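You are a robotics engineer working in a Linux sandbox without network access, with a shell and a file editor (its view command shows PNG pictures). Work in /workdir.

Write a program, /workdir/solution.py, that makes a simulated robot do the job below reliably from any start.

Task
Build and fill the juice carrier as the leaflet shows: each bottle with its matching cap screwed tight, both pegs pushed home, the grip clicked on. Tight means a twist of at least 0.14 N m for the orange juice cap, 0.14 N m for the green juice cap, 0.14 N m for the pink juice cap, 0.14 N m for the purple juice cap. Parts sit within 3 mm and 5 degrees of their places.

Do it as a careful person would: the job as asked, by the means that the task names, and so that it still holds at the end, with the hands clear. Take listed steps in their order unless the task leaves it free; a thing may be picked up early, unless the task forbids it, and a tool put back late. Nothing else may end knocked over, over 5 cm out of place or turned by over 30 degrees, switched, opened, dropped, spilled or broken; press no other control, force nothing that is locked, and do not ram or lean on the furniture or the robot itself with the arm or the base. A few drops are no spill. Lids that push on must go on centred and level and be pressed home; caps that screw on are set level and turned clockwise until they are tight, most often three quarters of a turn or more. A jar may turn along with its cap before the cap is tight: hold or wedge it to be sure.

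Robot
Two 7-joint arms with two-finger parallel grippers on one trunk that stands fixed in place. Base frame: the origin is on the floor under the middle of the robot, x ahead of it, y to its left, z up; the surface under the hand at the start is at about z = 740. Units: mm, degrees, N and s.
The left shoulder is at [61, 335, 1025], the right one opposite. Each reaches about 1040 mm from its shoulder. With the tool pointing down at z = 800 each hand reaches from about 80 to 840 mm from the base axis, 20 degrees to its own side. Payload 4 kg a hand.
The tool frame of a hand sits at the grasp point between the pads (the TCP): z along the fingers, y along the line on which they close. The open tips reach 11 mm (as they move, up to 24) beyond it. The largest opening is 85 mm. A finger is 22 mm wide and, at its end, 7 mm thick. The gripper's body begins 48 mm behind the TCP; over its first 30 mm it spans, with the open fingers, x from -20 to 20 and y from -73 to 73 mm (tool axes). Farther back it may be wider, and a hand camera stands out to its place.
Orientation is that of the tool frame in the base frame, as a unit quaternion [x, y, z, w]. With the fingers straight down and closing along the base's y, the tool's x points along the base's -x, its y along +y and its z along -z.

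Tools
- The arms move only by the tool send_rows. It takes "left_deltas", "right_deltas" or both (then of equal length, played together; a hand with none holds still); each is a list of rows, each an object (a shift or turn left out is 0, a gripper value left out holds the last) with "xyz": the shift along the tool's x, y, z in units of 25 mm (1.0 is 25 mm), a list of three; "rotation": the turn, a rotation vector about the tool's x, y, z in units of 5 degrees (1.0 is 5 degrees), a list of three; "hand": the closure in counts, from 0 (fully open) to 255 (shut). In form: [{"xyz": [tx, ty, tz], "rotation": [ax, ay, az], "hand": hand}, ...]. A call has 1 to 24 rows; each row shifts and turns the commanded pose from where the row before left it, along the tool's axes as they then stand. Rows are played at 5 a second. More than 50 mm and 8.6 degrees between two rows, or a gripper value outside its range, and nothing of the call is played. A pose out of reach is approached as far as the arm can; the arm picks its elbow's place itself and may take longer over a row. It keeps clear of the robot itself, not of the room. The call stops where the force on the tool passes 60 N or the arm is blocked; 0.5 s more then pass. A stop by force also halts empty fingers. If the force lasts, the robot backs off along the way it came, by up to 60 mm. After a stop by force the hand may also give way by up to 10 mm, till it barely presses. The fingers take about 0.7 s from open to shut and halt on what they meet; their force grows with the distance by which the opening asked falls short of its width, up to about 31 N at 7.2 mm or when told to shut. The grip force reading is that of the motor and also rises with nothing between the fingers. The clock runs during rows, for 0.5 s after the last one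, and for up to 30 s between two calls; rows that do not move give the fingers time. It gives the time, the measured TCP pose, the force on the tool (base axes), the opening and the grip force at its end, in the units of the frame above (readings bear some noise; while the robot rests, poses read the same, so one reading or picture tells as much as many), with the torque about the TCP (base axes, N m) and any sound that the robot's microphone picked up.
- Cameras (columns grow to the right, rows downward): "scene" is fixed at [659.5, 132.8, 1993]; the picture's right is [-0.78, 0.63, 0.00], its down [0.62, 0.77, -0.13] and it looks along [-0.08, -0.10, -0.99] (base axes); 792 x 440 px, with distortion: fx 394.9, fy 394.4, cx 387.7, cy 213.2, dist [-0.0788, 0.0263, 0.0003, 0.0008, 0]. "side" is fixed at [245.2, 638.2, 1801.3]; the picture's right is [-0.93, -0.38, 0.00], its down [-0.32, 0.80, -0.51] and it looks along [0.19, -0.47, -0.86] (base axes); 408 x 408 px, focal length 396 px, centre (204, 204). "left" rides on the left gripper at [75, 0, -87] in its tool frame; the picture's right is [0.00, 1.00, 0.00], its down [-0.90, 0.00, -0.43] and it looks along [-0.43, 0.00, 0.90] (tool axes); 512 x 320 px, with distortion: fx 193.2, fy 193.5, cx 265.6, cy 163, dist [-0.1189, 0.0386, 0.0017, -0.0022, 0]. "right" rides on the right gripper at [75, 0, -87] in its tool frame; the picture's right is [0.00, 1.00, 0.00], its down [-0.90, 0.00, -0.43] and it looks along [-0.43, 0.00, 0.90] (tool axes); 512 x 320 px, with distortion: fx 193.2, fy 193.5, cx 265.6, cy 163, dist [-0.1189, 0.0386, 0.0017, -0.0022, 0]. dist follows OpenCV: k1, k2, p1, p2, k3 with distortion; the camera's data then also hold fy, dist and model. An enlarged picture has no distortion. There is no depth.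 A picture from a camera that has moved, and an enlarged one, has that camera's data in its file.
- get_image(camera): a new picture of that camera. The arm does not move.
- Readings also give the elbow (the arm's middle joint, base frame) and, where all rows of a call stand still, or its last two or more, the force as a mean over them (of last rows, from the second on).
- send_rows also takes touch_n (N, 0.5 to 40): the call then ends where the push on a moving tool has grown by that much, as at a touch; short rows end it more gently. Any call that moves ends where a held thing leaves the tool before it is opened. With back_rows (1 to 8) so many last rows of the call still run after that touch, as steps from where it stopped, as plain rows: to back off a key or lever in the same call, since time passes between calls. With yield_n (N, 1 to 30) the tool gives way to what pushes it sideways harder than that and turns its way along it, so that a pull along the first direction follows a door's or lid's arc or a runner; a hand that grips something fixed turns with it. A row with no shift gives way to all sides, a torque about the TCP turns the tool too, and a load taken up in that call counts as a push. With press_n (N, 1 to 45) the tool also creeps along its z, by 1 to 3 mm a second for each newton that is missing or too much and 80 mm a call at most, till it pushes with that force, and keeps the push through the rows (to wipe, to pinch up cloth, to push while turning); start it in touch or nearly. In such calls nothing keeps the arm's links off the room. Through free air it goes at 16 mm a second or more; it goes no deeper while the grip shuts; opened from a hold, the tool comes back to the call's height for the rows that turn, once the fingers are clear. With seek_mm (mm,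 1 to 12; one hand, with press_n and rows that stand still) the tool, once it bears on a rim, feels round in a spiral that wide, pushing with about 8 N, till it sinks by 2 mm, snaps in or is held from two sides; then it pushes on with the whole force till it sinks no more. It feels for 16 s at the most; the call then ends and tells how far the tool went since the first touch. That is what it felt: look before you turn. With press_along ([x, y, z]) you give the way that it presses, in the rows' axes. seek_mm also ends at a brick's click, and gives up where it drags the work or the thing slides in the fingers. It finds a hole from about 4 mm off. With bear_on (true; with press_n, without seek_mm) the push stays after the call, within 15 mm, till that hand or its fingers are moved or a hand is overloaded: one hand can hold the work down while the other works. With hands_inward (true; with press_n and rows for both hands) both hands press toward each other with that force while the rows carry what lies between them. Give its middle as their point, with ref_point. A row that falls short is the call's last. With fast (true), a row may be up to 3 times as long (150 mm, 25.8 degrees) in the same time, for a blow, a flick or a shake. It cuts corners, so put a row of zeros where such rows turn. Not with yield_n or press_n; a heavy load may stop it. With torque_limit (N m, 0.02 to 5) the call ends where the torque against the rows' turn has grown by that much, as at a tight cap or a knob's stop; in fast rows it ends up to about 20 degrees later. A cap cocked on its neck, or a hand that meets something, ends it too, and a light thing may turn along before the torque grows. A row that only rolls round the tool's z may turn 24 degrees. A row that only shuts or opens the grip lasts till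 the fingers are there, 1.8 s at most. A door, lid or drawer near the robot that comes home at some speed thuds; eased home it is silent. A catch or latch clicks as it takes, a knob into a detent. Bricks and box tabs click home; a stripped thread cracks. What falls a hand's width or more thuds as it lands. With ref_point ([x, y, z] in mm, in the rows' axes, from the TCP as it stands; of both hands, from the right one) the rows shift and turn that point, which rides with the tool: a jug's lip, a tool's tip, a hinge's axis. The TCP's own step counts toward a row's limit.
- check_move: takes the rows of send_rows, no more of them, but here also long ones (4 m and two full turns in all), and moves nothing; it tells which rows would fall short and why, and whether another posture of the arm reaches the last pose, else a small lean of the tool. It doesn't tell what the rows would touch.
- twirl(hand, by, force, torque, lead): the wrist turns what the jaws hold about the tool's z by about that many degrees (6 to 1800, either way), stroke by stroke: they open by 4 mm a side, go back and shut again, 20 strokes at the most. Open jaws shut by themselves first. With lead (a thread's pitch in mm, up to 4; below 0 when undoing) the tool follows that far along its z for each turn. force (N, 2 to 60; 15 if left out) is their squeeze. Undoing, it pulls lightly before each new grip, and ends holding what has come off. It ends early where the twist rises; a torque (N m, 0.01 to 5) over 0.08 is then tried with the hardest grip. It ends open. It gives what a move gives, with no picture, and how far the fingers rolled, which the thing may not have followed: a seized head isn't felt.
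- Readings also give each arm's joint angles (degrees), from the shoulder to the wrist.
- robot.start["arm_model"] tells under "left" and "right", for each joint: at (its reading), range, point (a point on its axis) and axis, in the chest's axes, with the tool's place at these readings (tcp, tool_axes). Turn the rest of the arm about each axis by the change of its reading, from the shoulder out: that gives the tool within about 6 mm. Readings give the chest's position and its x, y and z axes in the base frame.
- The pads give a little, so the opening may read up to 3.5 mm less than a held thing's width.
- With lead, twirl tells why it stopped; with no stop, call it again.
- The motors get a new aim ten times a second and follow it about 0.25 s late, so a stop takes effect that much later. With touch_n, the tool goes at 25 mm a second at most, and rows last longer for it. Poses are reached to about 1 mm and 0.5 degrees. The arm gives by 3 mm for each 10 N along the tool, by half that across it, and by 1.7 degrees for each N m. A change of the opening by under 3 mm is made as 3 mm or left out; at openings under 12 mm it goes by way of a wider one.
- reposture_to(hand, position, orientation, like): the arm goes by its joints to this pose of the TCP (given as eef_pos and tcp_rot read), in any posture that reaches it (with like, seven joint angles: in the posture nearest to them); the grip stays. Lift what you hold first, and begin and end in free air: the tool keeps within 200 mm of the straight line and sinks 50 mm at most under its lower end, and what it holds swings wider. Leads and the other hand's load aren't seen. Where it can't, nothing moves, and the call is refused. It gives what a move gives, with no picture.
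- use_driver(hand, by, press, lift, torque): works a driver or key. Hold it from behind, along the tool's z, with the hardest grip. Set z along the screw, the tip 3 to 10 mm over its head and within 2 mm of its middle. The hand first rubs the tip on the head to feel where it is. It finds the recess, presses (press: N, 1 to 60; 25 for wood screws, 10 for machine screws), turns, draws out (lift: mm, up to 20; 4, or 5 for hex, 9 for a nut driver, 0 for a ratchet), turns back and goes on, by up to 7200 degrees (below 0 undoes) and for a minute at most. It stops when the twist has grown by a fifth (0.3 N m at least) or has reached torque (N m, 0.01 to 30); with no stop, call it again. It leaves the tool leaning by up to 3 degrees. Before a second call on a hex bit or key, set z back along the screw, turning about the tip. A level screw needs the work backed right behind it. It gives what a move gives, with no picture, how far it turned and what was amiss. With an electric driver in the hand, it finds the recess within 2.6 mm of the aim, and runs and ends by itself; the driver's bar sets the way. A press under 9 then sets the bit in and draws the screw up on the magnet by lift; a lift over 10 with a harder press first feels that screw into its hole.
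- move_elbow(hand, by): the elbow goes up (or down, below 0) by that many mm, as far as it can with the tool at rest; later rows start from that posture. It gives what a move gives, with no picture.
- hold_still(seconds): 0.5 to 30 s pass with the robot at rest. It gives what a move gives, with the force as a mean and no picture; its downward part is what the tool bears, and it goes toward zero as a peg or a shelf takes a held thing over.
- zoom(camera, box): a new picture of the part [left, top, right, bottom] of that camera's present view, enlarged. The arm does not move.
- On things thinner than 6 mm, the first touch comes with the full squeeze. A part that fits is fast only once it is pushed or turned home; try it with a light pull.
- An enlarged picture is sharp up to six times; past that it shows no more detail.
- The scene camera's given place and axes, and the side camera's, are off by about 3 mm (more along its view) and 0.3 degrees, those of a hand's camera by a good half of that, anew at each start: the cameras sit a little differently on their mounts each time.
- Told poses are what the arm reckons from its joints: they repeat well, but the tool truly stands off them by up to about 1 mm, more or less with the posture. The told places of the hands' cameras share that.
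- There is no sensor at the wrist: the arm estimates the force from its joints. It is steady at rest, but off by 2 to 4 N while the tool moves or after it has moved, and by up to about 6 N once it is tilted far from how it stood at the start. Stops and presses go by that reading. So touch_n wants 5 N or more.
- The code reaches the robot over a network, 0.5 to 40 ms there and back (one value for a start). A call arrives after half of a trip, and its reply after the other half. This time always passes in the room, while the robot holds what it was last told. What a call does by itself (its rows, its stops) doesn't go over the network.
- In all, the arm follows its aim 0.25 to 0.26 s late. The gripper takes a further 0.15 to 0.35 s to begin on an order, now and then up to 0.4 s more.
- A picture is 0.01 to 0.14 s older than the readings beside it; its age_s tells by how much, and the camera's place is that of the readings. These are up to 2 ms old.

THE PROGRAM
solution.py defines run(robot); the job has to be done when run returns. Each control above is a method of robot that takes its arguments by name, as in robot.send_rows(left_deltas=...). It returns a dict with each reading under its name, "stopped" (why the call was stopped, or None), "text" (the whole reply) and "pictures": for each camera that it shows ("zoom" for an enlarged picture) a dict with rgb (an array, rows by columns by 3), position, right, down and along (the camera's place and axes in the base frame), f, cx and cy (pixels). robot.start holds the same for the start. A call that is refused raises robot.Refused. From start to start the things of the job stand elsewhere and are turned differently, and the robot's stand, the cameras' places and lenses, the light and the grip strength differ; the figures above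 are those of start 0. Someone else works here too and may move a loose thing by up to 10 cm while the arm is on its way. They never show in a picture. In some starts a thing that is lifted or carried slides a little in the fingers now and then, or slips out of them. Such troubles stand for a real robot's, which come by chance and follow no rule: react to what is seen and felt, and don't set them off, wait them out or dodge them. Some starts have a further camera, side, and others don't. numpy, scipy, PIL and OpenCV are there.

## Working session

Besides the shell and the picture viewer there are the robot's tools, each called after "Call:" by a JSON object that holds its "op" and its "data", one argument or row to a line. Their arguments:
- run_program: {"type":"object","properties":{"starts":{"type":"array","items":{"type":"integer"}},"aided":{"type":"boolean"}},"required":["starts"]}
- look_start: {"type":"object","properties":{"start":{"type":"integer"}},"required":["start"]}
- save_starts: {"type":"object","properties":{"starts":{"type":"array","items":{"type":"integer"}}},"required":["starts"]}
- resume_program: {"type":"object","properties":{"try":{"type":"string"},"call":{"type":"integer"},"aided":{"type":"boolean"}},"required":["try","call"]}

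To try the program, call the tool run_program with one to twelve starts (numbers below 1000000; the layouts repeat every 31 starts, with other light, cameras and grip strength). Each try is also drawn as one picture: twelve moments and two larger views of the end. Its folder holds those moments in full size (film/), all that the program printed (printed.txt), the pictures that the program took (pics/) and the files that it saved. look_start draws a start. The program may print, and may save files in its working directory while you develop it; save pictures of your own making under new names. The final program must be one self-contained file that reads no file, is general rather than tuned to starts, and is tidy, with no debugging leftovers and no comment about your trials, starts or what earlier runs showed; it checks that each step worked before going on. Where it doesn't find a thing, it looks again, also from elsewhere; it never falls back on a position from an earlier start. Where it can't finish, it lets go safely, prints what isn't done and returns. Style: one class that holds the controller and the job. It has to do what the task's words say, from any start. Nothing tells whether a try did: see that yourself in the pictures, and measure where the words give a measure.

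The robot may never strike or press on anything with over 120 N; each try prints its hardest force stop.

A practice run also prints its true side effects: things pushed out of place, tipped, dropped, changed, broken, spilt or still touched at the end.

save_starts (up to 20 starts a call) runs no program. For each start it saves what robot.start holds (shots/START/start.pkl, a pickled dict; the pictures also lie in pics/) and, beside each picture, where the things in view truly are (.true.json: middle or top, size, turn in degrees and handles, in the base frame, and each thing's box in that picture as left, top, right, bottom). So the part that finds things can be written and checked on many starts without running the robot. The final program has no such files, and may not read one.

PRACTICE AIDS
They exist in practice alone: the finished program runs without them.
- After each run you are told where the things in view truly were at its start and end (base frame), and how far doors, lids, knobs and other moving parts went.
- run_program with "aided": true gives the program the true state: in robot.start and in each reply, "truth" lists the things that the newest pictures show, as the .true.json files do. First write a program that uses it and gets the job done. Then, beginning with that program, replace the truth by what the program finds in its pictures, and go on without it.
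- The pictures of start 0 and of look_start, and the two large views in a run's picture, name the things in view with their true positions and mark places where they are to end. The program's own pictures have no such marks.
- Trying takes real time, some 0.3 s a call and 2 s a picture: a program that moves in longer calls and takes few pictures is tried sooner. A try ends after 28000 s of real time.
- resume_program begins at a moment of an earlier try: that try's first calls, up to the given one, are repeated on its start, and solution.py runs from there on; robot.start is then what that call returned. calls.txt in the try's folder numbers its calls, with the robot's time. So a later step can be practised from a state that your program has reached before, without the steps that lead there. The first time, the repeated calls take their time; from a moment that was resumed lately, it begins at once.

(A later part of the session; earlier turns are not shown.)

```bash
cd /workdir && sed -n 455,664p src/d_arm.py
```

```text
        view = as_view(picture, np.eye(4) if error is None else tool @ error @ inv(tool))
        view["covers"] = [(gripper_body(round(self.gap(camera)), 16), tool), self.gripper(OTHER[camera])]
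        return view

    def vantage(self, hand, points, worth, subject=None, later=()):
        """The pose from which that hand's camera best sees the points. worth rates (0 to 1) the directions to it.

        The pose leaves room for the other hand to turn, where it is and at the later poses.
        """
        middle, other = points.mean(0), OTHER[hand]
        covers, busy = [*self.bodies(subject), self.gripper(other)], [self.aim[other], *later]
        swept = [(self.gripper(other)[0], pose @ frame(yaw=yaw)) for pose in busy for yaw in range(0, 360, 60)]
        obstacles, best = skins([*self.bodies(), *swept])[::3], (np.inf, None)
        tools = [frame(middle) @ sight for sight in SIGHTS]
        eyes = [place_of(tool @ self.mount[hand]) for tool in tools]
        costs = [self.effort(hand, tool) + 15 * (1 - worth(unit(eye - middle))) for tool, eye in zip(tools, eyes)]
        for cost, tool, eye in sorted(zip(costs, tools, eyes), key=rank):
            if cost >= best[0]:
                break
            way = poses_between(hand, self.aim[hand], tool)
            pairs = [(tool, pose) for pose in later] + [(pose, busy[0]) for pose in (frame(80 * Z) @ tool, *way[::-3])]
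            if (all(arms_apart({hand: own, other: pose}) > 230 for own, pose in pairs)
                    and self.clearance(tool, 85, obstacles) >= 25):
                cost += 15 * (1 - unhidden(points, eye, covers).mean()) + len(way) / 10
                best = min(best, (cost, tool), key=rank)
        return best[1]

    def overview(self):
        """A sharp view of the whole table, pieced together from enlarged pictures of the scene camera."""
        self.park_both()
        whole = self.picture("scene")
        size = np.array(whole["rgb"].shape[1::-1])
        tile = size * min(1, 1.25 * whole["f"] / (whole["pose"][2, 3] - self.table))
        uv = project(whole, box(np.arange(300, 1000, 25), np.arange(-680, 700, 25), (self.table, self.table + 80)))
        uv = uv[(uv > 0).all(1) & (uv < size).all(1)]
        low, high = np.minimum(uv.min(0), size - tile), np.maximum(uv.max(0) - tile, 0)
        counts = np.ceil((high - low).clip(0) / (0.92 * tile)).astype(int) + 1
        for corner in itertools.product(*[np.linspace(low[k], high[k], counts[k]) for k in (0, 1)]):
            inside = ((uv > corner) & (uv < corner + tile)).all(1)
            left, top, right, bottom = corners = np.r_[corner, corner + tile].astype(int).tolist()
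            tones = whole["tones"][top:bottom, left:right]
            if inside.any() and (corner not in self.tiles or norm(tones - self.tiles[corner][0], axis=2).max() > 0.2):
                picture = self.call("zoom", camera="scene", box=corners)["pictures"]["zoom"]
                self.tiles[corner] = tones.copy(), as_camera(picture)
        view = top_view([whole, *[view for _, view in self.tiles.values()]], (200, -800), (1250, 800), self.table, 1.25)
        return view if self.scene_error is None else {**view, "pose": self.scene_error @ view["pose"]}

    def find(self, view, name, least, anywhere=True):
        """Looks for a thing where it was, or anywhere in the picture. Returns whether it was found with that merit."""
        old, group = self.things.get(name), self.group(name)
        parts = [(model_of(other), paint_of(other), np.eye(4) if other == name else inv(old) @ self.things[other])
                 for other in group]
        rest = {**view, "vacant": view["vacant"].copy()}
        for other, pose in self.things.items():
            if other != name and sort_of(other) == sort_of(name):
                blank_out(rest, model_of(other), pose)
        pose, merit = settle(rest, parts, old, old, 8, 3) if self.is_known(name) else (None, -1)
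        if anywhere and (pose is None or (old[2, 3] < self.table + 9 and not self.has_fallen(name))):
            elsewhere = search(rest, parts, frame(self.table * Z), yaws_of(name if len(group) == 1 else "rack"))
            pose, merit = elsewhere if elsewhere[1] > merit + 0.1 else (pose, merit)
        self.found(name, view, pose, merit, anywhere)
        if merit < max(least, 0.45 if name == "grip" else 0):          # shadows have the grip's colour
            return False
        if old is not None and "bottle" not in map(kind_of, group[1:]):
            period = SYMMETRY[kind_of(name)]
            pose = about(place_of(pose), frame(yaw=period * round(yaw_of(old @ inv(pose)) / period))) @ pose
        if old is None or norm(place_of(pose) - place_of(old)) > 6 or norm(rotvec_of(inv(old) @ pose)) > 15:
            self.note(name, pose)
        for model, _, place in parts:
            blank_out(view, model, pose @ place)
        return True

    def survey(self, wanted):
        """Finds everything on the table anew, as things may have been moved. The wanted thing has to be found."""
        view = self.overview()
        changed = self.last_tones is not None and (norm(view["tones"] - self.last_tones, axis=2) / 0.09 - 1).clip(0, 1)
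        if not self.astray:
            self.last_tones = view["tones"]
        names = [name for name in KIT if name not in (*self.built, *self.racked, *self.astray, *self.loads())]
        for name in [name for name in names if not self.find(view, name, 0.55, anywhere=False)]:
            self.find(view, name, 0.25)
        for name in ("base", "rack", *self.astray, wanted):
            if not self.is_known(name) and name not in self.loads():
                least = 0.55 if name in self.astray else 0.25
                if not (name in self.astray and self.hunt(name, view, changed) or self.find(view, name, least)):
                    self.look_around(name, least)
                self.astray.pop(name, None)

    def likely_spots(self, name, radius, top, changed):
        """Where a fallen part may be: at patches of its colour and under where it was, low or on what stands there."""
        mass = cv2.GaussianBlur(paint_map(top, paint_of(name)) * (top["vacant"] + changed) / 255, (0, 0), radius / 4)
        spots = []
        while len(spots) < 3 and mass.max() > 0.08:
            peak = cv2.minMaxLoc(mass)[3]
            cv2.circle(mass, peak, int(radius + 30), 0, -1)
            spots += filter(in_work_area, [point_under(top, peak, self.table + 20)])
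        last, points = apply(self.astray[name], model_of(name)["middle"]), self.obstacles()
        spots.insert(1, np.r_[last[:2], self.table + 40])
        for spot in spots[:2]:
            perch = points[norm((points - spot)[:, :2], axis=1) < 20 + radius / 4, 2].max(initial=0)
            if self.table + 50 < perch < last[2] + radius:
                spots.insert(0, np.r_[spot[:2], perch])
        return spots

    def poses_on_rack(self, name, spot):
        """Ways in which a part that has the rack's colour, and so does not stand out, may lie on it near that spot."""
        if paint_of(name) != paint_of("rack") or not self.is_known("rack") or box_distance(
                apply(inv(self.pose("rack")), [spot]), MODELS["rack"]["bounds"][None]) > 12:
            return []
        poses = [frame((*spot[:2], self.table + 27), yaw) @ turn(pitch * Y) @ turn(roll * X)
                 for yaw in range(0, 360, 30) for pitch in (0, -25, -50) for roll in (0, 45)]
        return [moved(pose, pose, self.rng.normal(0, (4, 4, 3, 12, 6, 8))) @ frame(-model_of(name)["middle"])
                for pose in poses]

    def hunt(self, name, top, changed):
        """Searches for a part that may have fallen, however it lies. Returns whether it was found."""
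        model, paint = model_of(name), paint_of(name)
        radius = norm(model["bounds"][1] - model["middle"])
        seats = [self.pose("base") @ seat for seat in self.bound_for.get(name, ())]
        for spot in self.likely_spots(name, radius, top, changed):
            views = self.views_round(spot, radius + 45)
            if len(views) < 2:
                continue
            perched = self.poses_on_rack(name, spot)
            for view, other in itertools.product(views, self.things):
                if paint_of(other) == paint:
                    blank_out(view, model_of(other), self.things[other])
            result = locate(model, paint, views, spot, self.bodies(), self.table, seats + perched)
            self.hunted(name, views, spot, result)
            if result and result["merit"] > (0.045 if perched else 0.08) * max(result["count"], 100):
                pose = rolled_right(model, views, result["pose"], self.bodies()) if name == "grip" else result["pose"]
                pose = at_rest(model, pose, self.table)
                if name.startswith("green slat") and not reads_upright(views, pose):
                    pose = pose @ about(model["middle"], turn(180 * X))
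                self.things[name] = max(same_poses(name, pose), key=lambda pose: pose[2, 2])
                if self.is_on_neck(name):
                    self.things[name] = frame(place_of(pose))
                return True
        return False

    def views_round(self, spot, radius):
        """Pictures of a place from three sides, other ones each time, by the hand that is nearer to it."""
        hand, views, rays = "left" if spot[1] > 0 else "right", [], []
        first = unit(np.r_[self.rng.uniform(-0.7, 0.7, 2), 1])

        def worth(ray):
            return np.prod(np.linalg.svd([*rays, ray])[1]) if rays else ray @ first

        self.park(OTHER[hand])
        for _ in range(3):
            tool = self.vantage(hand, spot + ring(radius / 2, 10), worth)
            if tool is not None:
                self.reach(hand, tool)
                views.append(self.picture(hand, spot[None], radius))
                rays.append(unit(place_of(views[-1]["pose"]) - spot))
        return views

    def look_around(self, name, least):
        """Searches for a thing that the scene camera does not show with the hands' cameras."""
        likely = "right" if kind_of(name) in ("cap", "bottle") else "left"
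        for hand in (likely, OTHER[likely]):
            for x, y, twist in ((650, 330, 0), (450, 400, 90), (450, 150, -90), (650, 60, 0), (600, 560, 0)):
                self.reach(hand, upright_tool(hand, (x, y * SIDE[hand], 1030), twist))
                view = self.picture(hand)
                for model, pose in self.bodies(*self.group(name)) + view["covers"]:
                    blank_out(view, model, pose, 4)
                if self.find(view, name, least):
                    return
        raise Setback(f"the {name} is nowhere to be seen")

    def corners(self, *names):
        return np.vstack([apply(self.pose(name), model_of(name)["corners"]) for name in names])

    def refine(self, name, views, shift, angle):
        """Fits a standing thing to pictures, up to about that shift and turn from where it is thought to be."""
        model, near = model_of(name), np.array([shift, shift, 0.7, 0.05, 0.05, angle])
        result = fit_twice(model, self.pose(name), views, near, near * (3, 3, 1, 1, 1, 2),
                           frame(apply(self.pose(name), model["middle"])), self.bodies(name))
        result["share"] = paint_share(views[0], model, paint_of(name), result["pose"], self.bodies(name))
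        self.seen(name, views, result)
        return result

    def calibrate(self, hand):
        """Finds how the hand's camera sits on its mount, from views of the base from all round."""
        shots, self.mount_error[hand] = [], None
        for twist, height in ((-100, 170), (0, 215), (100, 170)):
            place = place_of(self.pose("base")) + height * Z
            self.reach(hand, upright_tool(hand, place, twist))
            view = self.picture(hand, self.corners("base"))
            rough = self.refine("base", [view], 4, 2)
            result = fit(MODELS["base"], rough["pose"], [view], (1, 1, 1, 0.4, 0.4, 0.4), view["pose"])
            self.seen("base", [view], result)
            if result["support"] < 0.35:
                raise Setback("the base is not where it should be")
            shots.append((self.tool(hand), *result["matches"][0]))
        base, camera = self.pose("base"), frame(place_of(self.mount[hand]))

        def unpack(v):
            return moved(np.eye(4), camera, v[:6]), base @ frame(v[6:9], v[9])

        def residuals(v):
            error, pose = unpack(v)
            parts = [np.r_[v[:6], v[8]] / (2, 2, 2, 0.3, 0.3, 0.3, 1)]
            for tool, view, points, uv, normal, weight in shots:
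                shown = project({**view, "pose": tool @ error @ inv(tool) @ view["pose"]}, apply(pose, points))
                parts.append(((shown - uv) * normal).sum(1) * np.sqrt(weight))
            return np.concatenate(parts)

        solution = least_squares(residuals, np.zeros(10))
        self.mount_error[hand], self.things["base"] = unpack(solution.x)
```

```bash
cd /workdir && awk '/## DROP 2/{f=1} f' runs/066_start99367/log.txt | grep -v " top(" | cut -c1-170 | head -60; echo ------; awk '/## DROP 1/{f=1} f' runs/066_start101663/log.txt | grep -v " top(" | cut -c1-170 | head -60
```

```text
## DROP 2 [ 22. -40.  53.] clock 608.3
   [291] shut left 0.0 [-0.4 -1.9  0.3]
!! peg 1 RuntimeError('the peg 1 slipped out of the fingers')
== drawing back call 291 clock 612.0 real 562 cpu 80
== peg 1 call 292 clock 614.7 real 564 cpu 80
  f072 HUNT peg 1 at [703.  43. 760.] views 3: sup 0.50/272 col 0.29 mid [695.2  47.4 762.4] up [0.1  0.54 0.83] cpu 141
  f073 HUNT peg 1 at [672. 176. 780.] views 3: sup 0.53/236 col 0.30 mid [685.6 170.3 759.9] up [0.09 1.   0.03] cpu 199
  f074 HUNT peg 1 at [685. 105. 760.] views 3: sup 0.52/211 col 0.25 mid [698.8 112.2 759.5] up [0.05 0.49 0.87] cpu 254
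   [325] reposture left [ 37.  50.   0.  21.   0. 109.  15.] [36.1, 49.1, -2.3, 22.5, 1.8, 108.2, 15.1] None []
  f075 HUNT peg 1 at [650.   7. 760.] views 3: sup 0.42/260 col 0.29 mid [649.8  59.2 762.1] up [ 0.02 -0.72  0.7 ] cpu 300
!! peg 1 RuntimeError('the peg 1 is nowhere to be seen')
== drawing back call 352 clock 880.9 real 1110 cpu 301
== peg 1 call 352 clock 880.9 real 1110 cpu 301
  f077 HUNT peg 1 at [703.  42. 760.] views 3: sup 0.31/246 col 0.08 mid [727.5  55.3 761.8] up [0.04 0.08 1.  ] cpu 357
  f078 HUNT peg 1 at [672. 176. 780.] views 3: sup 0.57/235 col 0.30 mid [677.5 180.2 761.8] up [-0.    0.02  1.  ] cpu 413
  f079 HUNT peg 1 at [689. 105. 760.] views 3: sup 0.43/302 col 0.23 mid [691.2 116.6 763.4] up [-0.01 -0.44  0.9 ] cpu 465
  f080 HUNT peg 1 at [649.   8. 760.] views 3: sup 0.51/231 col 0.30 mid [665.6  58.  760.4] up [ 0.03 -0.93 -0.37] cpu 513
!! peg 1 RuntimeError('the peg 1 is nowhere to be seen')
== drawing back call 405 clock 1127.6 real 1616 cpu 514
== peg 1 call 405 clock 1127.6 real 1616 cpu 514
  f082 HUNT peg 1 at [703.  43. 760.] views 3: sup 0.45/250 col 0.28 mid [703.3  47.2 761.2] up [ 0.05 -0.35  0.93] cpu 573
  f083 HUNT peg 1 at [672. 176. 780.] views 3: sup 0.44/218 col 0.30 mid [684.9 151.9 760.2] up [-0.07  0.88  0.46] cpu 626
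  f084 HUNT peg 1 at [685. 105. 760.] views 3: sup 0.48/208 col 0.28 mid [650.9  56.7 765.1] up [ 0.03 -0.66 -0.75] cpu 678
  f085 HUNT peg 1 at [650.   7. 760.] views 3: sup 0.61/132 col 0.30 mid [651.1  10.4 759.6] up [-0.   -0.92  0.4 ] cpu 726
!! peg 1 RuntimeError('the peg 1 is out of reach')
== drawing back call 433 clock 1277.9 real 2029 cpu 733
== peg 1 call 434 clock 1310.6 real 2044 cpu 733
!! peg 1 RuntimeError('the peg 1 is out of reach')
== drawing back call 437 clock 1316.9 real 2060 cpu 740
== peg 1 call 437 clock 1316.9 real 2060 cpu 740
!! peg 1 RuntimeError('the peg 1 is out of reach')
== drawing back call 438 clock 1316.9 real 2078 cpu 748
== peg 1 call 438 clock 1316.9 real 2078 cpu 748
!! peg 1 RuntimeError('the peg 1 is out of reach')
== drawing back call 439 clock 1316.9 real 2098 cpu 756
------
## DROP 1 [-23.  19.  53.] clock 505.3
   [271] shut left 0.0 [ 1.4  0.8 -1.3]
!! peg 1 RuntimeError('the peg 1 slipped out of the fingers')
== drawing back call 271 clock 509.3 real 413 cpu 28
== peg 1 call 272 clock 512.0 real 415 cpu 28
  f069 HUNT peg 1 at [703. 283. 760.] views 3: sup 0.69/210 col 0.31 mid [707.8 277.5 759.7] up [-0.02 -0.07  1.  ] cpu 75
   take peg 1 right [ 694.  274.  775.   14.  -57. -165.] [  55.   77.    0.   50.   86.   35. -109.]
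  f070 inspect1 peg 1: sup 0.67/90 col 1.00 at [704.2 287.3 751.6] 105.2 d [0.2 1.4 0.1] [-0.  -0.   0.5]
!! peg 1 RuntimeError('the fingers met something beside the peg 1')
== drawing back call 293 clock 594.6 real 539 cpu 76
== peg 1 call 294 clock 597.4 real 541 cpu 76
  f072 HUNT peg 1 at [651. 274. 760.] views 3: sup 0.48/278 col 0.30 mid [643.4 274.4 769.3] up [0.9  0.   0.43] cpu 127
  f073 HUNT peg 1 at [706. 277. 780.] views 3: sup 0.69/220 col 0.33 mid [704.3 274.5 759.5] up [ 0.03 -0.07  1.  ] cpu 173
   take peg 1 left [703. 274. 777.   3.  -3. 198.] [  7.  58.   0.  63.   4.  56. -27.]
  f074 inspect1 peg 1: sup 0.48/91 col 0.98 at [701.9 285.2 751.9] 105.2 d [ 0.4  0.  -0. ] [-0.1  0.2 -2.9]
   [318] stopped in row 4 (left hand): TOUCH; the commanded pose now lies on the row's line, as far [] 
!! peg 1 RuntimeError('the fingers met something beside the peg 1')
== drawing back call 319 clock 706.7 real 765 cpu 174
== peg 1 call 320 clock 709.5 real 767 cpu 174
  f076 HUNT peg 1 at [651. 274. 760.] views 3: sup 0.43/174 col 0.30 mid [664.3 320.  759. ] up [ 0.35 -0.94  0.  ] cpu 223
  f077 HUNT peg 1 at [704. 275. 780.] views 3: sup 0.69/231 col 0.31 mid [704.3 275.6 759.6] up [ 0.01 -0.04 -1.  ] cpu 271
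   take peg 1 left [700. 274. 779.   6. -17. 198.] [ 10.  51.   0.  82.  16.  32. -40.]
  f078 inspect1 peg 1: sup 0.73/67 col 0.94 at [701.  284.9 751.9] 106.9 d [-0.6  0.1  0. ] [-0.  -0.  -1.1]
   [345] stopped in row 1 (left hand): the held thing left the tool; the commanded pose is now the  [] [[4.3, 50.8, -8.2, 81.6, 26.7, 34.0, -45.7]]
   [345] shut left 18.1 [-0.4 -1.5 -0.5]
!! peg 1 RuntimeError('the fingers missed the peg 1')
== drawing back call 346 clock 824.9 real 1014 cpu 271
== peg 1 call 347 clock 827.6 real 1015 cpu 271
  f080 HUNT peg 1 at [575. 294. 760.] views 3: sup 0.44/239 col 0.27 mid [569.2 289.7 765.6] up [ 0.03 -0.28  0.96] cpu 324
  f081 HUNT peg 1 at [704. 275. 780.] views 3: sup 0.49/269 col 0.31 mid [695.  282.2 762.7] up [0.03 0.72 0.7 ] cpu 371
  f082 HUNT peg 1 at [641. 316. 760.] views 3: sup 0.56/253 col 0.30 mid [642.6 314.8 760.5] up [ 0.    0.9  -0.44] cpu 419
  f083 HUNT peg 1 at [712. 341. 760.] views 3: sup 0.57/232 col 0.29 mid [709.7 338.4 769.9] up [-0.05  0.03  1.  ] cpu 459
!! peg 1 RuntimeError('the peg 1 is nowhere to be seen')
== drawing back call 405 clock 1079.1 real 1498 cpu 460
== peg 1 call 405 clock 1079.1 real 1498 cpu 460
  f085 HUNT peg 1 at [575. 294. 760.] views 3: sup 0.49/276 col 0.29 mid [581.5 297.9 761.3] up [-0.01  0.66 -0.75] cpu 510
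  f086 HUNT peg 1 at [704. 275. 780.] views 3: sup 0.44/195 col 0.34 mid [698.6 284.9 757.9] up [0.34 0.05 0.94] cpu 558
  f087 HUNT peg 1 at [641. 316. 760.] views 3: sup 0.59/170 col 0.29 mid [636.  315.7 760. ] up [-0.03  0.09  1.  ] cpu 605
  f088 HUNT peg 1 at [712. 341. 760.] views 3: sup 0.51/269 col 0.34 mid [713.3 337.1 776.3] up [-0.01  0.77 -0.64] cpu 646
!! peg 1 RuntimeError('the peg 1 is nowhere to be seen')
== drawing back call 459 clock 1324.7 real 1926 cpu 647
== peg 1 call 459 clock 1324.7 real 1926 cpu 647
  f090 HUNT peg 1 at [575. 294. 760.] views 3: sup 0.49/336 col 0.30 mid [569.5 286.2 771.1] up [-0.    0.76  0.65] cpu 699
  f091 HUNT peg 1 at [704. 275. 780.] views 3: sup 0.53/167 col 0.30 mid [703.2 275.  758.8] up [ 0.09 -0.    1.  ] cpu 748
  f092 HUNT peg 1 at [641. 316. 760.] views 3: sup 0.49/322 col 0.30 mid [639.1 312.  768.7] up [-0.01  0.77  0.64] cpu 799
  f093 HUNT peg 1 at [712. 341. 760.] views 3: sup 0.55/200 col 0.29 mid [709.6 337.8 769.1] up [-0.03 -0.01  1.  ] cpu 837
!! peg 1 RuntimeError('the peg 1 is nowhere to be seen')
== drawing back call 513 clock 1577.9 real 2293 cpu 838
```

```bash
cd /workdir && cat src/c_parts.py
```

```text
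# ------------------------------------------------------------------ the robot and the kit

TABLE = 740.0
SIDE = {"left": 1, "right": -1}
OTHER = {"left": "right", "right": "left"}
SHOULDER = np.array([61.0, 335.0, 1025.0])
WRIST = 309.5                  # from the TCP back to the wrist's middle
ARM_SPAN = (262.0, 724.0)      # from the shoulder to the wrist
UPPER_ARM, FOREARM = 421.0, 314.5
EASY_TWIST = 15.0              # the last joint's angle from which it can turn equally far both ways
DOWN = np.diag([-1.0, 1, -1, 1])

# Poses of the tool from which its camera sees the origin.
SIGHTS = [frame(yaw=yaw) @ turn(lean * Y) @ DOWN @ frame(yaw=spin) @ frame(np.negative(spot))
          for yaw in range(0, 360, 30) for lean in (15, 35, 55) for spin in range(0, 360, 60)
          for spot in ((0, 0, 180), (-110, 0, 140), (0, 140, 150), (0, -140, 150))]

# Each model has its origin in the middle of its underside; boards lie along x.
MODELS = {
    "base": shape(box((-71.5, 71.5), (-72.9, 72.9), (0, 12)), *mirrored(
        box((63.3, 71.5), (-72.9, 72.9), (12, 78)),
        *mirrored(box((57.6, 63.3), (4.3, 58.9), (12, 78)), box((57.6, 63.3), (65.6, 72.9), (12, 78)),
                  box((3.5, 57.6), (4.5, 7.5), (12, 20)), box((3.5, 6.5), (7.5, 59), (12, 20)), axis=1))),
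    "slat": shape(box((-62.7, 62.7), (-3, 3), (0, 30)), spacing=2.0, bevel=1.2),
    "divider": shape(box((-58, 58), (-3, 3), (0, 30)), *mirrored(box((4.5, 58), (-3, 3), (30, 60))),
                     spacing=2.0, bevel=1.1),
    "handle": shape(*mirrored(box((3.5, 63), (-4, 4), (0, 30)),
                              plate([(39.7, 139), (60.9, 139), (55.9, 165), (39.7, 165)], 8)),
                    box((-63, 63), (-4, 4), (30, 43.5)), box((-49, 49), (-4, 4), (43.5, 53)),
                    plate([(-63, 53), (63, 53), (63, 128), (60.9, 139), (-60.9, 139), (-63, 128)], 8),
                    plate([(-55.9, 165), (55.9, 165), (52, 185), (-52, 185)], 8), bevel=1.1),
    "peg": shape(box((-8.75, 8.75), (-7.9, 7.9), (0, 15.8)),
                 np.vstack([ring(3.9, -8.75, n=16), ring(3.9, -27, n=16), ring(2.1, -29.5, n=16)])[:, ::-1] + 7.9 * Z,
                 spacing=1.5, bevel=1.1),
    "grip": shape(box((-38, 38), (-9, 9), (16, 20)), *mirrored(box((-38, 38), (4.7, 9), (0, 16)), axis=1),
                  spacing=2.0, bevel=1.1),
    "bottle": shape(np.vstack([ring(10, 0, 12.5, 32), ring(10, 1.5, 14, 32), ring(10, 83.5, 14, 32), ring(14.85, 100)]),
                    np.vstack([ring(14.85, 100), ring(14.85, 117.4)]),
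                    marks=side_marks(24.1, 16.7, 43, 73, (0, 90, 180, 270)), bare=(1,)),
    "cap": shape(np.vstack([ring(18.2, 0, n=48), ring(18.2, 14, n=48)]), marks=[ring(15.2, 0, n=48)[::-1]],
                 spacing=2.0, bevel=0.9),
    "rack": shape(box((-52, 52), (-158, 60), (0, 12)), *mirrored(
        *[box((0, 50), (y + s * 4, y + s * 9), (12, 22)) for y in range(-140, 1, 35) for s in (-1, 1)],
        *[box((0, 50), (40 + s * 5, 40 + s * 10), (12, 34)) for s in (-1, 1)]), spacing=4.0),
    "leaflet": shape(np.vstack([box((0, 170), (-210, 210), (0,)), box((148,), (-210, 210), (257,))]), spacing=8.0),
}
SYMMETRY = {"leaflet": 360, "rack": 360, "base": 180, "slat": 180, "divider": 180, "handle": 180,
            "peg": 360, "grip": 180, "bottle": 90, "cap": 30}

# The ranges of hue, chroma and lightness of each thing's colour, measured against the table's grey.
WOOD = ((3, 16), (0.3, 0.8), (-0.9, 0.5))
BROWN = ((-14, 1), (0.2, 0.6), (-2, -0.2))
PAINTS = {
    "base": WOOD, "plain slat": WOOD, "divider": WOOD, "handle": WOOD, "rack": BROWN, "peg": BROWN,
    "green slat": ((70, 112), (0.2, 2), (-2, 0.3)),
    "grip": ((-200, 200), (-1, 0.15), (-2, -0.44)),
    "leaflet": ((-200, 200), (-1, 0.25), (0.15, 2)),
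    "orange cap": ((-4, 16), (0.85, 3), (-1, 0.5)), "orange bottle": ((-2, 22), (0.45, 3), (-0.6, 0.5)),
    "green cap": ((78, 112), (0.35, 3), (-1, 0.5)), "green bottle": ((28, 62), (0.25, 3), (-1, 0.5)),
    "pink cap": ((-66, -44), (0.35, 3), (-0.5, 0.5)), "pink bottle": ((-41, -15), (0.25, 3), (-0.5, 0.5)),
    "purple cap": ((-145, -104), (0.25, 3), (-1, 0.5)), "purple bottle": ((-100, -64), (0.14, 3), (-1, 0.2)),
}

# Where the boards stand across the rack.
RACK_SLOTS = {"green slat 1": -140, "plain slat 1": -105, "green slat 2": -70, "plain slat 2": -35,
              "divider": 0, "handle": 40}

# The leaflet's view from above, in the frame of the carrier's base.
CELLS = {"purple": (-32, 33.2), "pink": (32, 33.2), "orange": (-32, -33.2), "green": (32, -33.2)}
WALL = 71.5                    # from the middle to the outside of a wall with a peg hole
PEG_SEAT = np.array([80.25, 0, 52.3])
PEGS = ("peg 1", "peg 2")
CAP_HEIGHT = 106.0             # of a tight cap's rim over its bottle's foot
PITCH = 3.3                    # of the caps' thread
TIGHT = 0.2                    # N m: the twist asked for, with a margin
KIT = ["leaflet", "base", "rack", *RACK_SLOTS, *[f"{colour} {kind}" for kind in ("cap", "bottle") for colour in CELLS],
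       *PEGS, "grip"]


def kind_of(name):
    return next(word for word in name.split() if word in MODELS)


def model_of(name):
    return MODELS[kind_of(name)]


def sort_of(name):
    """The name without the number that tells two of a sort apart."""
    return name.rstrip(" 12")


def paint_of(name):
    return PAINTS[sort_of(name)]


def yaws_of(name):
    """The turns in which a thing is searched for. The leaflet faces the robot."""
    if name == "leaflet":
        return np.arange(-30, 31, 6)
    return np.arange(0, SYMMETRY[kind_of(name)], {"cap": 30, "bottle": 15, "peg": 15}.get(kind_of(name), 9))


def grasp(point, width, opening, yaw=0, pitch=0, roll=0, inset=7, cost=0.0, skew=0):
    """A hold with the pads on a point of a thing, that far (inset) from the finger tips.

    At yaw 0 the fingers come from above and close along the thing's y, with the camera on its -x side;
    pitch leans the hand towards +x. With roll the hand tips a board over in its slot, about the board's x,
    and with skew it turns a small thing on the table as the fingers close.
    "pose" is the tool's pose relative to the held thing, "pick" relative to the thing as it stands.
    """
    tip = gripper_boxes(width)[0, 1, 2]
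    pose = frame(point, yaw) @ turn(pitch * Y) @ DOWN @ frame((inset - tip) * Z)
    return {"pose": pose, "pick": moved(pose, frame((*point[:2], 5)), (0, 0, 0, roll, 0, skew)), "width": width,
            "opening": opening + 2 * (point[2] - 5) * abs(np.radians(roll)), "slack": 3 + abs(skew) / 4,
            "cost": cost + (pitch / 30) ** 2 + (roll / 4) ** 2 + (skew / 15) ** 2}


def low_grasp(width, opening, yaw, pitch, x=0.0, skew=0):
    """A hold on a low thing, with the finger tips just over the table."""
    height = 2.5 + 6 * np.cos(np.radians(pitch)) + 11 * abs(np.sin(np.radians(pitch)))
    return grasp((x, 0, height), width, opening, yaw, pitch, inset=6, skew=skew)


def bar_grasp(yaw, slant, spin, back):
    """A level hold on the handle's top bar, with the lower finger in the hand hole."""
    pose = frame(175 * Z, yaw + slant) @ turn(90 * Y) @ turn(spin * Z) @ frame(-back * Z)
    return {"pose": pose, "pick": pose, "width": 20, "opening": 30, "slack": 3, "cost": (slant / 18) ** 2 + back - 14}


LEANS = (0, 15, -15, 30, -30, 45, -45)
GRASPS = {
    "base": [grasp((64.5 * side, y, 66), 14, 40, yaw, pitch, inset=14, cost=abs(y) / 40)
             for side in (-1, 1) for y in (0, 28, -28) for yaw in (90, 270) for pitch in LEANS],
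    "slat": [grasp((0, 0, 30 - depth / 2), 6, 16, yaw, 0, roll, depth / 2, (16 - depth) / 8)
             for yaw in (0, 180) for roll in (0, 5, -5) for depth in (16, 10)],
    "divider": [grasp((43 * side, 0, 53), 6, 16, 90 - 90 * side, pitch, roll)
                for side in (-1, 1) for pitch in (0, 10, 20) for roll in (0, 4, -4, 8, -8)],
    "handle": [bar_grasp(yaw, slant, spin, back) for yaw in (90, 270) for spin in (90, 270)
               for slant, back in ((0, 14), (14, 14), (-14, 14), (28, 14), (-28, 14), (0, 20))],
    "bottle": [grasp((0, 0, 110), 28, 60, yaw, pitch, inset=8) for yaw in range(0, 360, 30) for pitch in LEANS],
    "cap": [low_grasp(37, 62, yaw, 0) for yaw in range(0, 360, 30)],
    "peg": [low_grasp(16, 40, 180, pitch, 5) for pitch in (-28, -36)],
    "grip": [{**grasp((0, 0, 14), 18, 42, yaw, pitch, inset=6), "slack": 1.5}      # on its side it is 2 mm wider
             for yaw in (0, 180) for pitch in LEANS],
}


# Holds that only serve to move a thing to another place on the table.
ROUGH_GRASPS = {
    **GRASPS,
    "cap": [low_grasp(37, 62, yaw, pitch) for yaw in range(0, 360, 20) for pitch in (0, 12, 24, 36)],
    "peg": [low_grasp(width, width + 30, yaw, pitch, x, skew) for pitch in (0, 20, -20, 35, 45, 55)
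            for width, yaw, x in ((16, 0, 0), (16, 180, 0), (38, 90, -10), (38, 270, -10))
            for skew in ((0, 15, -15, 30, -30) if width == 16 else (0,))],
    "grip": GRASPS["grip"] + [low_grasp(width, opening, yaw + side, pitch, 0, skew) for side in (0, 180)
                              for width, opening, yaw, skews in ((18, 60, 0, (0, 20, -20, 35, -35)), (76, 85, 90, (0,)))
                              for pitch in (0, 20, -20, 35, 45, 55) for skew in skews],
}

# Lines on which a fallen part can be pinched: a point, the direction, the width, and the pads' least depth past it.
PINCH_LINES = {
    "slat": [((x, 0, 15), Z, 30, 1.5) for x in (-40, 40)]
    + [((x, 0, z), Y, 6, 1.5) for x in (-40, 0, 40) for z in (8, 22)],
    "divider": [((x, 0, 30), Z, 60, 1.5) for x in (-25, 25)]
    + [((x, 0, z), Y, 6, 1.5) for x in (-43, 43) for z in (8, 52)],
    "bottle": [((0, 0, z), Y, 47, -2.5) for z in (55, 40)],
    "cap": [((0, 0, 7), Y, 37, 1.5)],
    "peg": [((0, 0, 7.9), Y, 16, -2.5)],
    "grip": [((0, 0, 10), X, 76, -2.5), ((0, 0, 12), Y, 18, 1.5)],
}

# The turns that leave a part looking the same, and those onto a side on which it can be laid on its way up.
SAME_TURNS = {"slat": [180 * X], "peg": [90 * X, 180 * X, 270 * X], "bottle": [90 * Z],
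              "cap": [yaw * Z for yaw in range(15, 180, 15)]}
SIDE_TURNS = {"grip": [90 * X, -90 * X], "cap": [90 * Y, -90 * Y], "bottle": [90 * Y, -90 * Y],
              "slat": [90 * X, -90 * X], "divider": [90 * X, -90 * X]}


def same_poses(name, pose):
    turns = [] if name.startswith("green slat") else SAME_TURNS.get(kind_of(name), [])
    return [pose, *[pose @ about(model_of(name)["middle"], turn(rotvec)) for rotvec in turns]]


@functools.cache
def pinches(kind):
    """Holds from all sides, for a part that has fallen."""
    holds = []
    for (point, axis, width, least), pitch, yaw, inset, aside in itertools.product(
            PINCH_LINES[kind], range(0, 360, 15), (0, 180), (-2.5, 1.5, 3.5, 8, 14), (0, 7.5, -7.5)):
        tip = gripper_boxes(width)[0, 1, 2]
        pose = frame(point) @ swing(Y, axis) @ turn(pitch * Y) @ frame((0, 0, inset - tip), yaw) @ frame(aside * X)
        if inset >= least and box_distance(apply(inv(pose), MODELS[kind]["skin"][::2]), gripper_boxes(width + 6)) > 2:
            holds.append({"pose": pose, "pick": pose, "width": width, "opening": min(85, width + 13), "slack": 4,
                          "cost": abs(aside) / 8 + max(0, 8 - inset) / 3})
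    return holds
```

```bash
cd /workdir && sed -n 120,455p src/d_arm.py
```

```text
            and abs(hold["pose"][:3, 2] @ tool[:3, 2]) < 0.3
            and box_distance(apply(inv(hold["pose"]), points), gripper_boxes(26)) > 8]


# ------------------------------------------------------------------ the controller

Setback = RuntimeError         # an attempt has failed, and may be made again


class CarrierJob:
    """Controls both arms and does the job."""

    def __init__(self, robot):
        self.robot = robot
        self.reading = dict(robot.start)
        self.table = TABLE
        self.things = {name: frame((0, y, 12)) for name, y in RACK_SLOTS.items()}
        self.things["rack"] = frame()                      # pose of each thing that was found and is not in a hand
        self.racked = list(RACK_SLOTS)                     # the boards that stand in the rack
        self.built = []                                    # the parts that are in the carrier
        self.astray = {}                                   # parts that may have fallen, with where they last were
        self.bound_for = {}                                # the seats in the base to which parts were on their way
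        self.held = {hand: None for hand in SIDE}          # name and pose in the tool frame
        self.grip_gap = {hand: 0.0 for hand in SIDE}       # the opening at the last grip
        self.origin = None                                 # where the held thing stood
        self.finished = []                                 # the steps done that do not add a part
        self.missed = {hand: [] for hand in SIDE}          # the poses in which a hand has failed
        self.sounds, self.rng = [], np.random.default_rng(0)
        self.scene_error, self.tiles, self.last_tones = None, {}, None
        self.aim = {hand: self.tool(hand) for hand in SIDE}
        self.aim_variance = {hand: np.ones(2) for hand in SIDE}
        self.at_work = sorted(SIDE, key=lambda hand: SIDE[hand] * self.aim[hand][1, 3])
        self.lens = {camera: as_camera(picture) for camera, picture in robot.start["pictures"].items()}
        self.mount = {hand: inv(self.tool(hand)) @ self.lens[hand]["pose"] for hand in SIDE}
        self.mount_error = {hand: None for hand in SIDE}

    # -------------------------------------------------------------- readings and plain moves

    def call(self, control, **arguments):
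        reply = getattr(self.robot, control)(**arguments)
        self.reading.update(reply)
        self.sounds += [line for line in reply["text"].splitlines() if line.startswith("heard")]
        return reply

    def tool(self, hand):
        pose = frame(self.reading[f"{hand}_eef_pos"])
        pose[:3, :3] = Rotation.from_quat(self.reading[f"{hand}_tcp_rot"]).as_matrix()
        return pose

    def gap(self, hand):
        return self.reading[f"{hand}_finger_gap"]

    def force(self, hand):
        return np.array(self.reading[f"{hand}_wrist_force"], float)

    def reset_aim(self, hand):
        self.aim[hand], self.aim_variance[hand] = self.tool(hand), np.ones(2)

    def track_aim(self, hand, distance):
        """Rows start from the robot's own aim, which is only known from where the tool stops after free moves.

        The variances of its place and turn are in units of that of one stop. The first grows with the distance moved.
        """
        error, variance = inv(self.aim[hand]) @ self.tool(hand), self.aim_variance[hand]
        variance += (0.02 + variance[1] * (distance / 70) ** 2, 0.02)
        if norm(place_of(error)) < 1.5 * np.sqrt(1 + variance[0]):
            variance /= 1 + variance
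            change = frame(variance[0] * place_of(error)) @ turn(variance[1] * rotvec_of(error))
            self.aim[hand] = self.aim[hand] @ change

    def follow(self, hand, poses, gap=None, **options):
        """Moves through the poses. Returns whether the hand got to the last one."""
        start = self.aim[hand]
        for first in range(0, len(poses), 24):
            part = poses[first:first + 24]
            rows = rows_along(self.aim[hand], part)
            if gap is not None:
                rows[0]["hand"] = closure(gap)
            reply = self.call("send_rows", **{f"{hand}_deltas": rows}, **options)
            self.aim[hand] = part[-1]
            ended = reply["stopped"] or (first + 24 < len(poses) and "out of reach" in reply["text"])
            if ended:
                self.reset_aim(hand)
            self.check_hold(hand)
            if ended:
                return False
        error = inv(self.aim[hand]) @ self.tool(hand)
        if norm(place_of(error)) > 4 or norm(rotvec_of(error)) > 2:
            self.reset_aim(hand)
            return False
        if not options:
            self.track_aim(hand, norm(place_of(self.aim[hand] - start)))
        return True

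    def check_hold(self, hand):
        if self.held[hand] and self.gap(hand) < self.grip_gap[hand] - 3:
            name = self.held[hand][0]
            self.lose(name)
            raise Setback(f"the {name} slipped out of the fingers")

    def slide(self, hand, goal, step=45.0, **options):
        """A straight move that ends at rest."""
        return self.follow(hand, poses_between(hand, self.aim[hand], goal, step) + [goal], **options)

    def slide_both(self, goals, step):
        rows = {f"{hand}_deltas": rows_along(self.aim[hand], poses_between(hand, self.aim[hand], goals[hand], step))
                for hand in SIDE}
        count = max(map(len, rows.values()))
        reply = self.call("send_rows", **{key: some + [{}] * (count - len(some)) for key, some in rows.items()})
        self.aim.update({hand: self.tool(hand) for hand in SIDE} if reply["stopped"] else goals)
        return not reply["stopped"]

    def set_gap(self, hand, gap):
        self.call("send_rows", **{f"{hand}_deltas": [{"hand": closure(gap)}]})

    # -------------------------------------------------------------- the room

    def pose(self, name):
        for hand, load in self.held.items():
            if load and load[0] == name:
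                return self.tool(hand) @ load[1]
        return self.things[name]

    def group(self, name):
        """The things that move as one with the named one."""
        if name == "base":
            return ["base", *self.built]
        return ["rack", *self.racked] if name in ("rack", *self.racked) else [name]

    def note(self, name, pose):
        """Notes where a thing is. What stands in the base, or with it in the rack, goes along."""
        change = pose @ inv(self.things.setdefault(name, pose))
        for other in self.group(name):
            self.things[other] = change @ self.things[other]

    def loads(self):
        return [load[0] for load in self.held.values() if load]

    def is_known(self, name):
        return name in self.things and self.things[name][2, 3] > self.table - 50

    def has_fallen(self, name):
        return self.is_loose(name) and kind_of(name) in PINCH_LINES and self.pose(name)[2, 2] < 0.994

    def is_loose(self, name):
        return name in self.things and name not in ("base", *self.racked, *self.built)

    def is_on_neck(self, name):
        """Whether it is a cap that sits about level on its own bottle, and so may be screwed on."""
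        bottle = name.replace("cap", "bottle")
        if kind_of(name) != "cap" or bottle not in self.built:
            return False
        pose = inv(self.pose(bottle)) @ self.pose(name)
        return norm(place_of(pose) - CAP_HEIGHT * Z) < 12 and pose[2, 2] > 0.94

    def lose(self, name):
        """Notes that a thing is no longer known to be where it was."""
        if name != "base":
            self.astray[name] = self.pose(name)
        self.things.pop(name, None)
        self.built = [other for other in self.built if other != name]
        self.held = {hand: None if load and load[0] == name else load for hand, load in self.held.items()}

    def doubt(self, name):
        """Has a loose thing searched for anew, as it may have been knocked over."""
        if self.is_loose(name):
            self.lose(name)

    def bodies(self, *skipped):
        """Model and pose of everything in the room and in the hands, but for the named things."""
        return [(model_of(name), self.pose(name)) for name in (*self.things, *self.loads()) if name not in skipped]

    def gripper(self, hand):
        return gripper_body(round(self.gap(hand))), self.tool(hand)

    def obstacles(self, *skipped):
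        return skins(self.bodies(*skipped))

    def clearance(self, tool, gap, points, load=None):
        """Free distance round the gripper, and round what it holds, at that pose."""
        local = apply(inv(tool), points)
        near = (np.abs(local[:, 0] - 24) < 110) & (np.abs(local[:, 1]) < 105) & (local[:, 2] < 56)
        result = min(30, lowest_point(tool, gap) - self.table + 8, box_distance(local[near], gripper_boxes(gap)))
        if load:
            model, pose = model_of(load[0]), tool @ load[1]
            result = min(result, box_distance(apply(inv(pose), points), model["bounds"][None]),
                         apply(pose, model["corners"])[:, 2].min() - self.table + 8)
        return result

    def crowding(self, tool, width, opening, points):
        """The cost of coming to that pose with the fingers so far open, and of closing them to the width."""
        free = min(self.clearance(tool @ frame(-back * Z), opening, points) for back in (0, 20, 45, 85))
        return np.inf if free < 0.5 or lowest_point(tool, width) < self.table - 0.5 else 6 * max(0, 1 - free / 8) ** 2

    def route(self, hand, goal, gap):
        """A way to the goal that suits the arm and keeps clear of everything. A load is kept low."""
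        start, load = self.aim[hand], self.held[hand]
        points = np.vstack([self.obstacles(load and load[0])[::3], skins([self.gripper(OTHER[hand])])])
        ends = [(self.clearance(pose, gap, points, load), place_of(pose)) for pose in (start, goal)]
        way, floor = (place_of(goal) - place_of(start)) * (1, 1, 0), min(start[2, 3], goal[2, 3])
        track = np.array([tool_numbers(hand, pose) for pose in poses_between(hand, start, goal, 30)[:-1]])
        if not len(track):
            return [goal, goal]
        arch = np.sin(np.linspace(0, np.pi, len(track) + 2))[1:-1, None]

        def lifted(pose, height):
            return within_reach(hand, frame((height - pose[2, 3]) * Z) @ pose, norm(way) > 250)

        def lowest(pose):
            margin = min(22, *[free - 2 + 0.3 * norm((place - place_of(pose))[:2]) for free, place in ends])
            heights = np.arange(floor if load else pose[2, 3], 1300, 15)
            return next((z for z in heights if self.clearance(lifted(pose, z), gap, points, load) >= margin), 1300)

        def option(bow, righting):
            """Cost and corners of a way that bows aside, and on which the tool's lean lessens by that share."""
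            numbers = track + arch * (bow * np.r_[np.cross(Z, way), 0, 0, 0] - righting * track * (0, 0, 0, 1, 1, 0))
            poses = [tool_pose(row) for row in numbers]
            heights = np.array([start[2, 3], *[lowest(pose) for pose in poses], goal[2, 3]])
            heights[1:-1] = np.max([heights[:-2], heights[1:-1], heights[2:]], 0)
            heights = np.minimum(np.maximum.accumulate(heights), np.maximum.accumulate(heights[::-1])[::-1])[1:-1]
            first, last = [within_reach(hand, frame(max(0, z - pose[2, 3]) * Z) @ pose)
                           for pose, z in ((start, heights[0]), (goal, heights[-1]))]
            corners = [first, first, *[lifted(pose, z) for pose, z in zip(poses, heights)], last, last, goal, goal]
            worst = min(30, max(strain(hand, pose) for pose in corners))
            cost = (heights.mean() - floor) * (1 if load else 0.2) + 5 * max(0, heights.max() - 1150)
            return cost + 25 * max(0, worst - 2), corners

        least, corners = np.inf, None
        bows = (0, 0.2, -0.2, 0.4, -0.4, 0.6, -0.6) if norm(way) > 150 else (0,)
        rightings = (0,) if is_level(start) or is_level(goal) else (0, 1)
        ways = [(60 * abs(bow) + 30 * righting, bow, righting) for bow in bows for righting in rightings]
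        for extra, bow, righting in sorted(ways):
            cost, found = option(bow, righting) if extra < least else (np.inf, None)
            if cost + extra < least:
                least, corners = cost + extra, found
        return sum([poses_between(hand, a, b) for a, b in zip([start, *corners], corners)], [])

    def travel(self, hand, goal, gap=None):
        """Goes to the goal round everything. Where the arm falls short, it tries once more from a fresh posture."""
        if hand not in self.at_work:
            self.at_work.append(hand)
        for fresh in (False, True):
            if fresh:
                self.unwind(hand)
            if self.follow(hand, self.route(hand, goal, max(self.gap(hand), gap or 0)), gap):
                return
            if self.reading["stopped"]:
                break
            if norm(place_of(goal - self.aim[hand])) < 12 and self.slide(hand, goal):
                return
            if is_level(goal):
                break
        self.missed[hand].append(goal)
        raise Setback(f"the {hand} hand did not get to its goal")

    def effort(self, hand, tool):
        """The strain of a pose, and more for each time that the hand failed to get to one like it or to grip there."""
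        return strain(hand, tool) + 12 * sum(
            norm(place_of(pose - tool)) < 130 and norm(rotvec_of(inv(pose) @ tool)) < 25 for pose in self.missed[hand])

    def reposture(self, hand, goal):
        """Goes by the joints to a pose in free air, or near it, and so ends with the elbow up and the wrist unwound."""
        for shift in ((0, 0, 0), (0, 0, 60), (0, 100, 0), (80, 0, 0), (-80, 60, 30), (0, 220, 60), (60, -100, 100)):
            near = within_reach(hand, frame(np.multiply(shift, (1, SIDE[hand], 1))) @ goal)
            try:
                self.call("reposture_to", hand=hand, like=posture(hand, near).tolist(),
                          position=place_of(near).tolist(),
                          orientation=Rotation.from_matrix(near[:3, :3]).as_quat().tolist())
            except self.robot.Refused:
                continue
            self.reset_aim(hand)
            self.check_hold(hand)
            return
        raise Setback(f"the {hand} arm finds no way into another posture")

    def raised(self, hand, pose):
        return within_reach(hand, frame(((1140 if self.held[hand] else 1090) - pose[2, 3]) * Z) @ pose, True)

    def unwind(self, hand):
        """Rises into free air and ends there in an easy posture, with the tool pointing down."""
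        self.slide(hand, self.raised(hand, self.aim[hand]))
        x, y, z = place_of(self.aim[hand])
        self.reposture(hand, self.raised(hand, upright_tool(hand, (max(x, 300), y, z))))

    def prepare(self, hand, goal):
        """Brings the arm into a posture from which plain moves lead to the goal."""
        joints, best = np.array(self.reading[f"{hand}_joint angles"]), posture(hand, self.tool(hand))
        if joints[1] < 0 or np.abs(joints - best).max() > 100 or is_level(self.aim[hand]):
            self.unwind(hand)
        if is_level(goal):
            self.travel(hand, self.raised(hand, upright_tool(hand, place_of(goal) - 100 * goal[:3, 2])))
            self.reposture(hand, self.raised(hand, goal))

    def reach(self, hand, goal, gap=85):
        """Takes the empty hand to a pose, with the other one out of the way."""
        self.park(OTHER[hand])
        self.prepare(hand, goal)
        self.travel(hand, within_reach(hand, goal), gap)

    def park(self, hand):
        """Takes the hand out to its own side, out of the other's way and out of the pictures."""
        if hand in self.at_work:
            rest = upright_tool(hand, (260, 730 * SIDE[hand], 1000))
            self.prepare(hand, rest)
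            self.travel(hand, rest, None if self.held[hand] else 85)
            self.at_work.remove(hand)

    def park_both(self):
        """The hand that came last leaves first. If it cannot, the other one goes first the next time."""
        self.at_work.reverse()
        for hand in list(self.at_work):
            self.park(hand)

    # -------------------------------------------------------------- looking

    def picture(self, camera, points=None, margin=12.0):
        """A new picture, enlarged to the points with that margin (mm) round them."""
        lens = dict(self.lens[camera])
        if camera in SIDE:
            lens["pose"] = self.tool(camera) @ self.mount[camera]
        size = np.array(lens["rgb"].shape[1::-1])
        picture = None
        if points is not None:
            uv = project(lens, np.vstack([points + margin * d for d in np.r_[np.eye(3), -np.eye(3)]]))
            low, high = uv.min(0).clip(0, size), uv.max(0).clip(0, size)
            finest = lens["f"] / (3.2 * norm(points.mean(0) - place_of(lens["pose"])))
            half = size / 2 * max(((high - low) / size).max(), finest, 1 / 5)
            if half[0] < 0.45 * size[0]:
                middle = ((low + high) / 2).clip(half, size - half)
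                corners = np.r_[middle - half, middle + half].round().astype(int).tolist()
                picture = self.call("zoom", camera=camera, box=corners)["pictures"]["zoom"]
        picture = picture or self.call("get_image", camera=camera)["pictures"][camera]
        if camera not in SIDE:
            return as_view(picture)
        tool, error = self.tool(camera), self.mount_error[camera]
        view = as_view(picture, np.eye(4) if error is None else tool @ error @ inv(tool))
```

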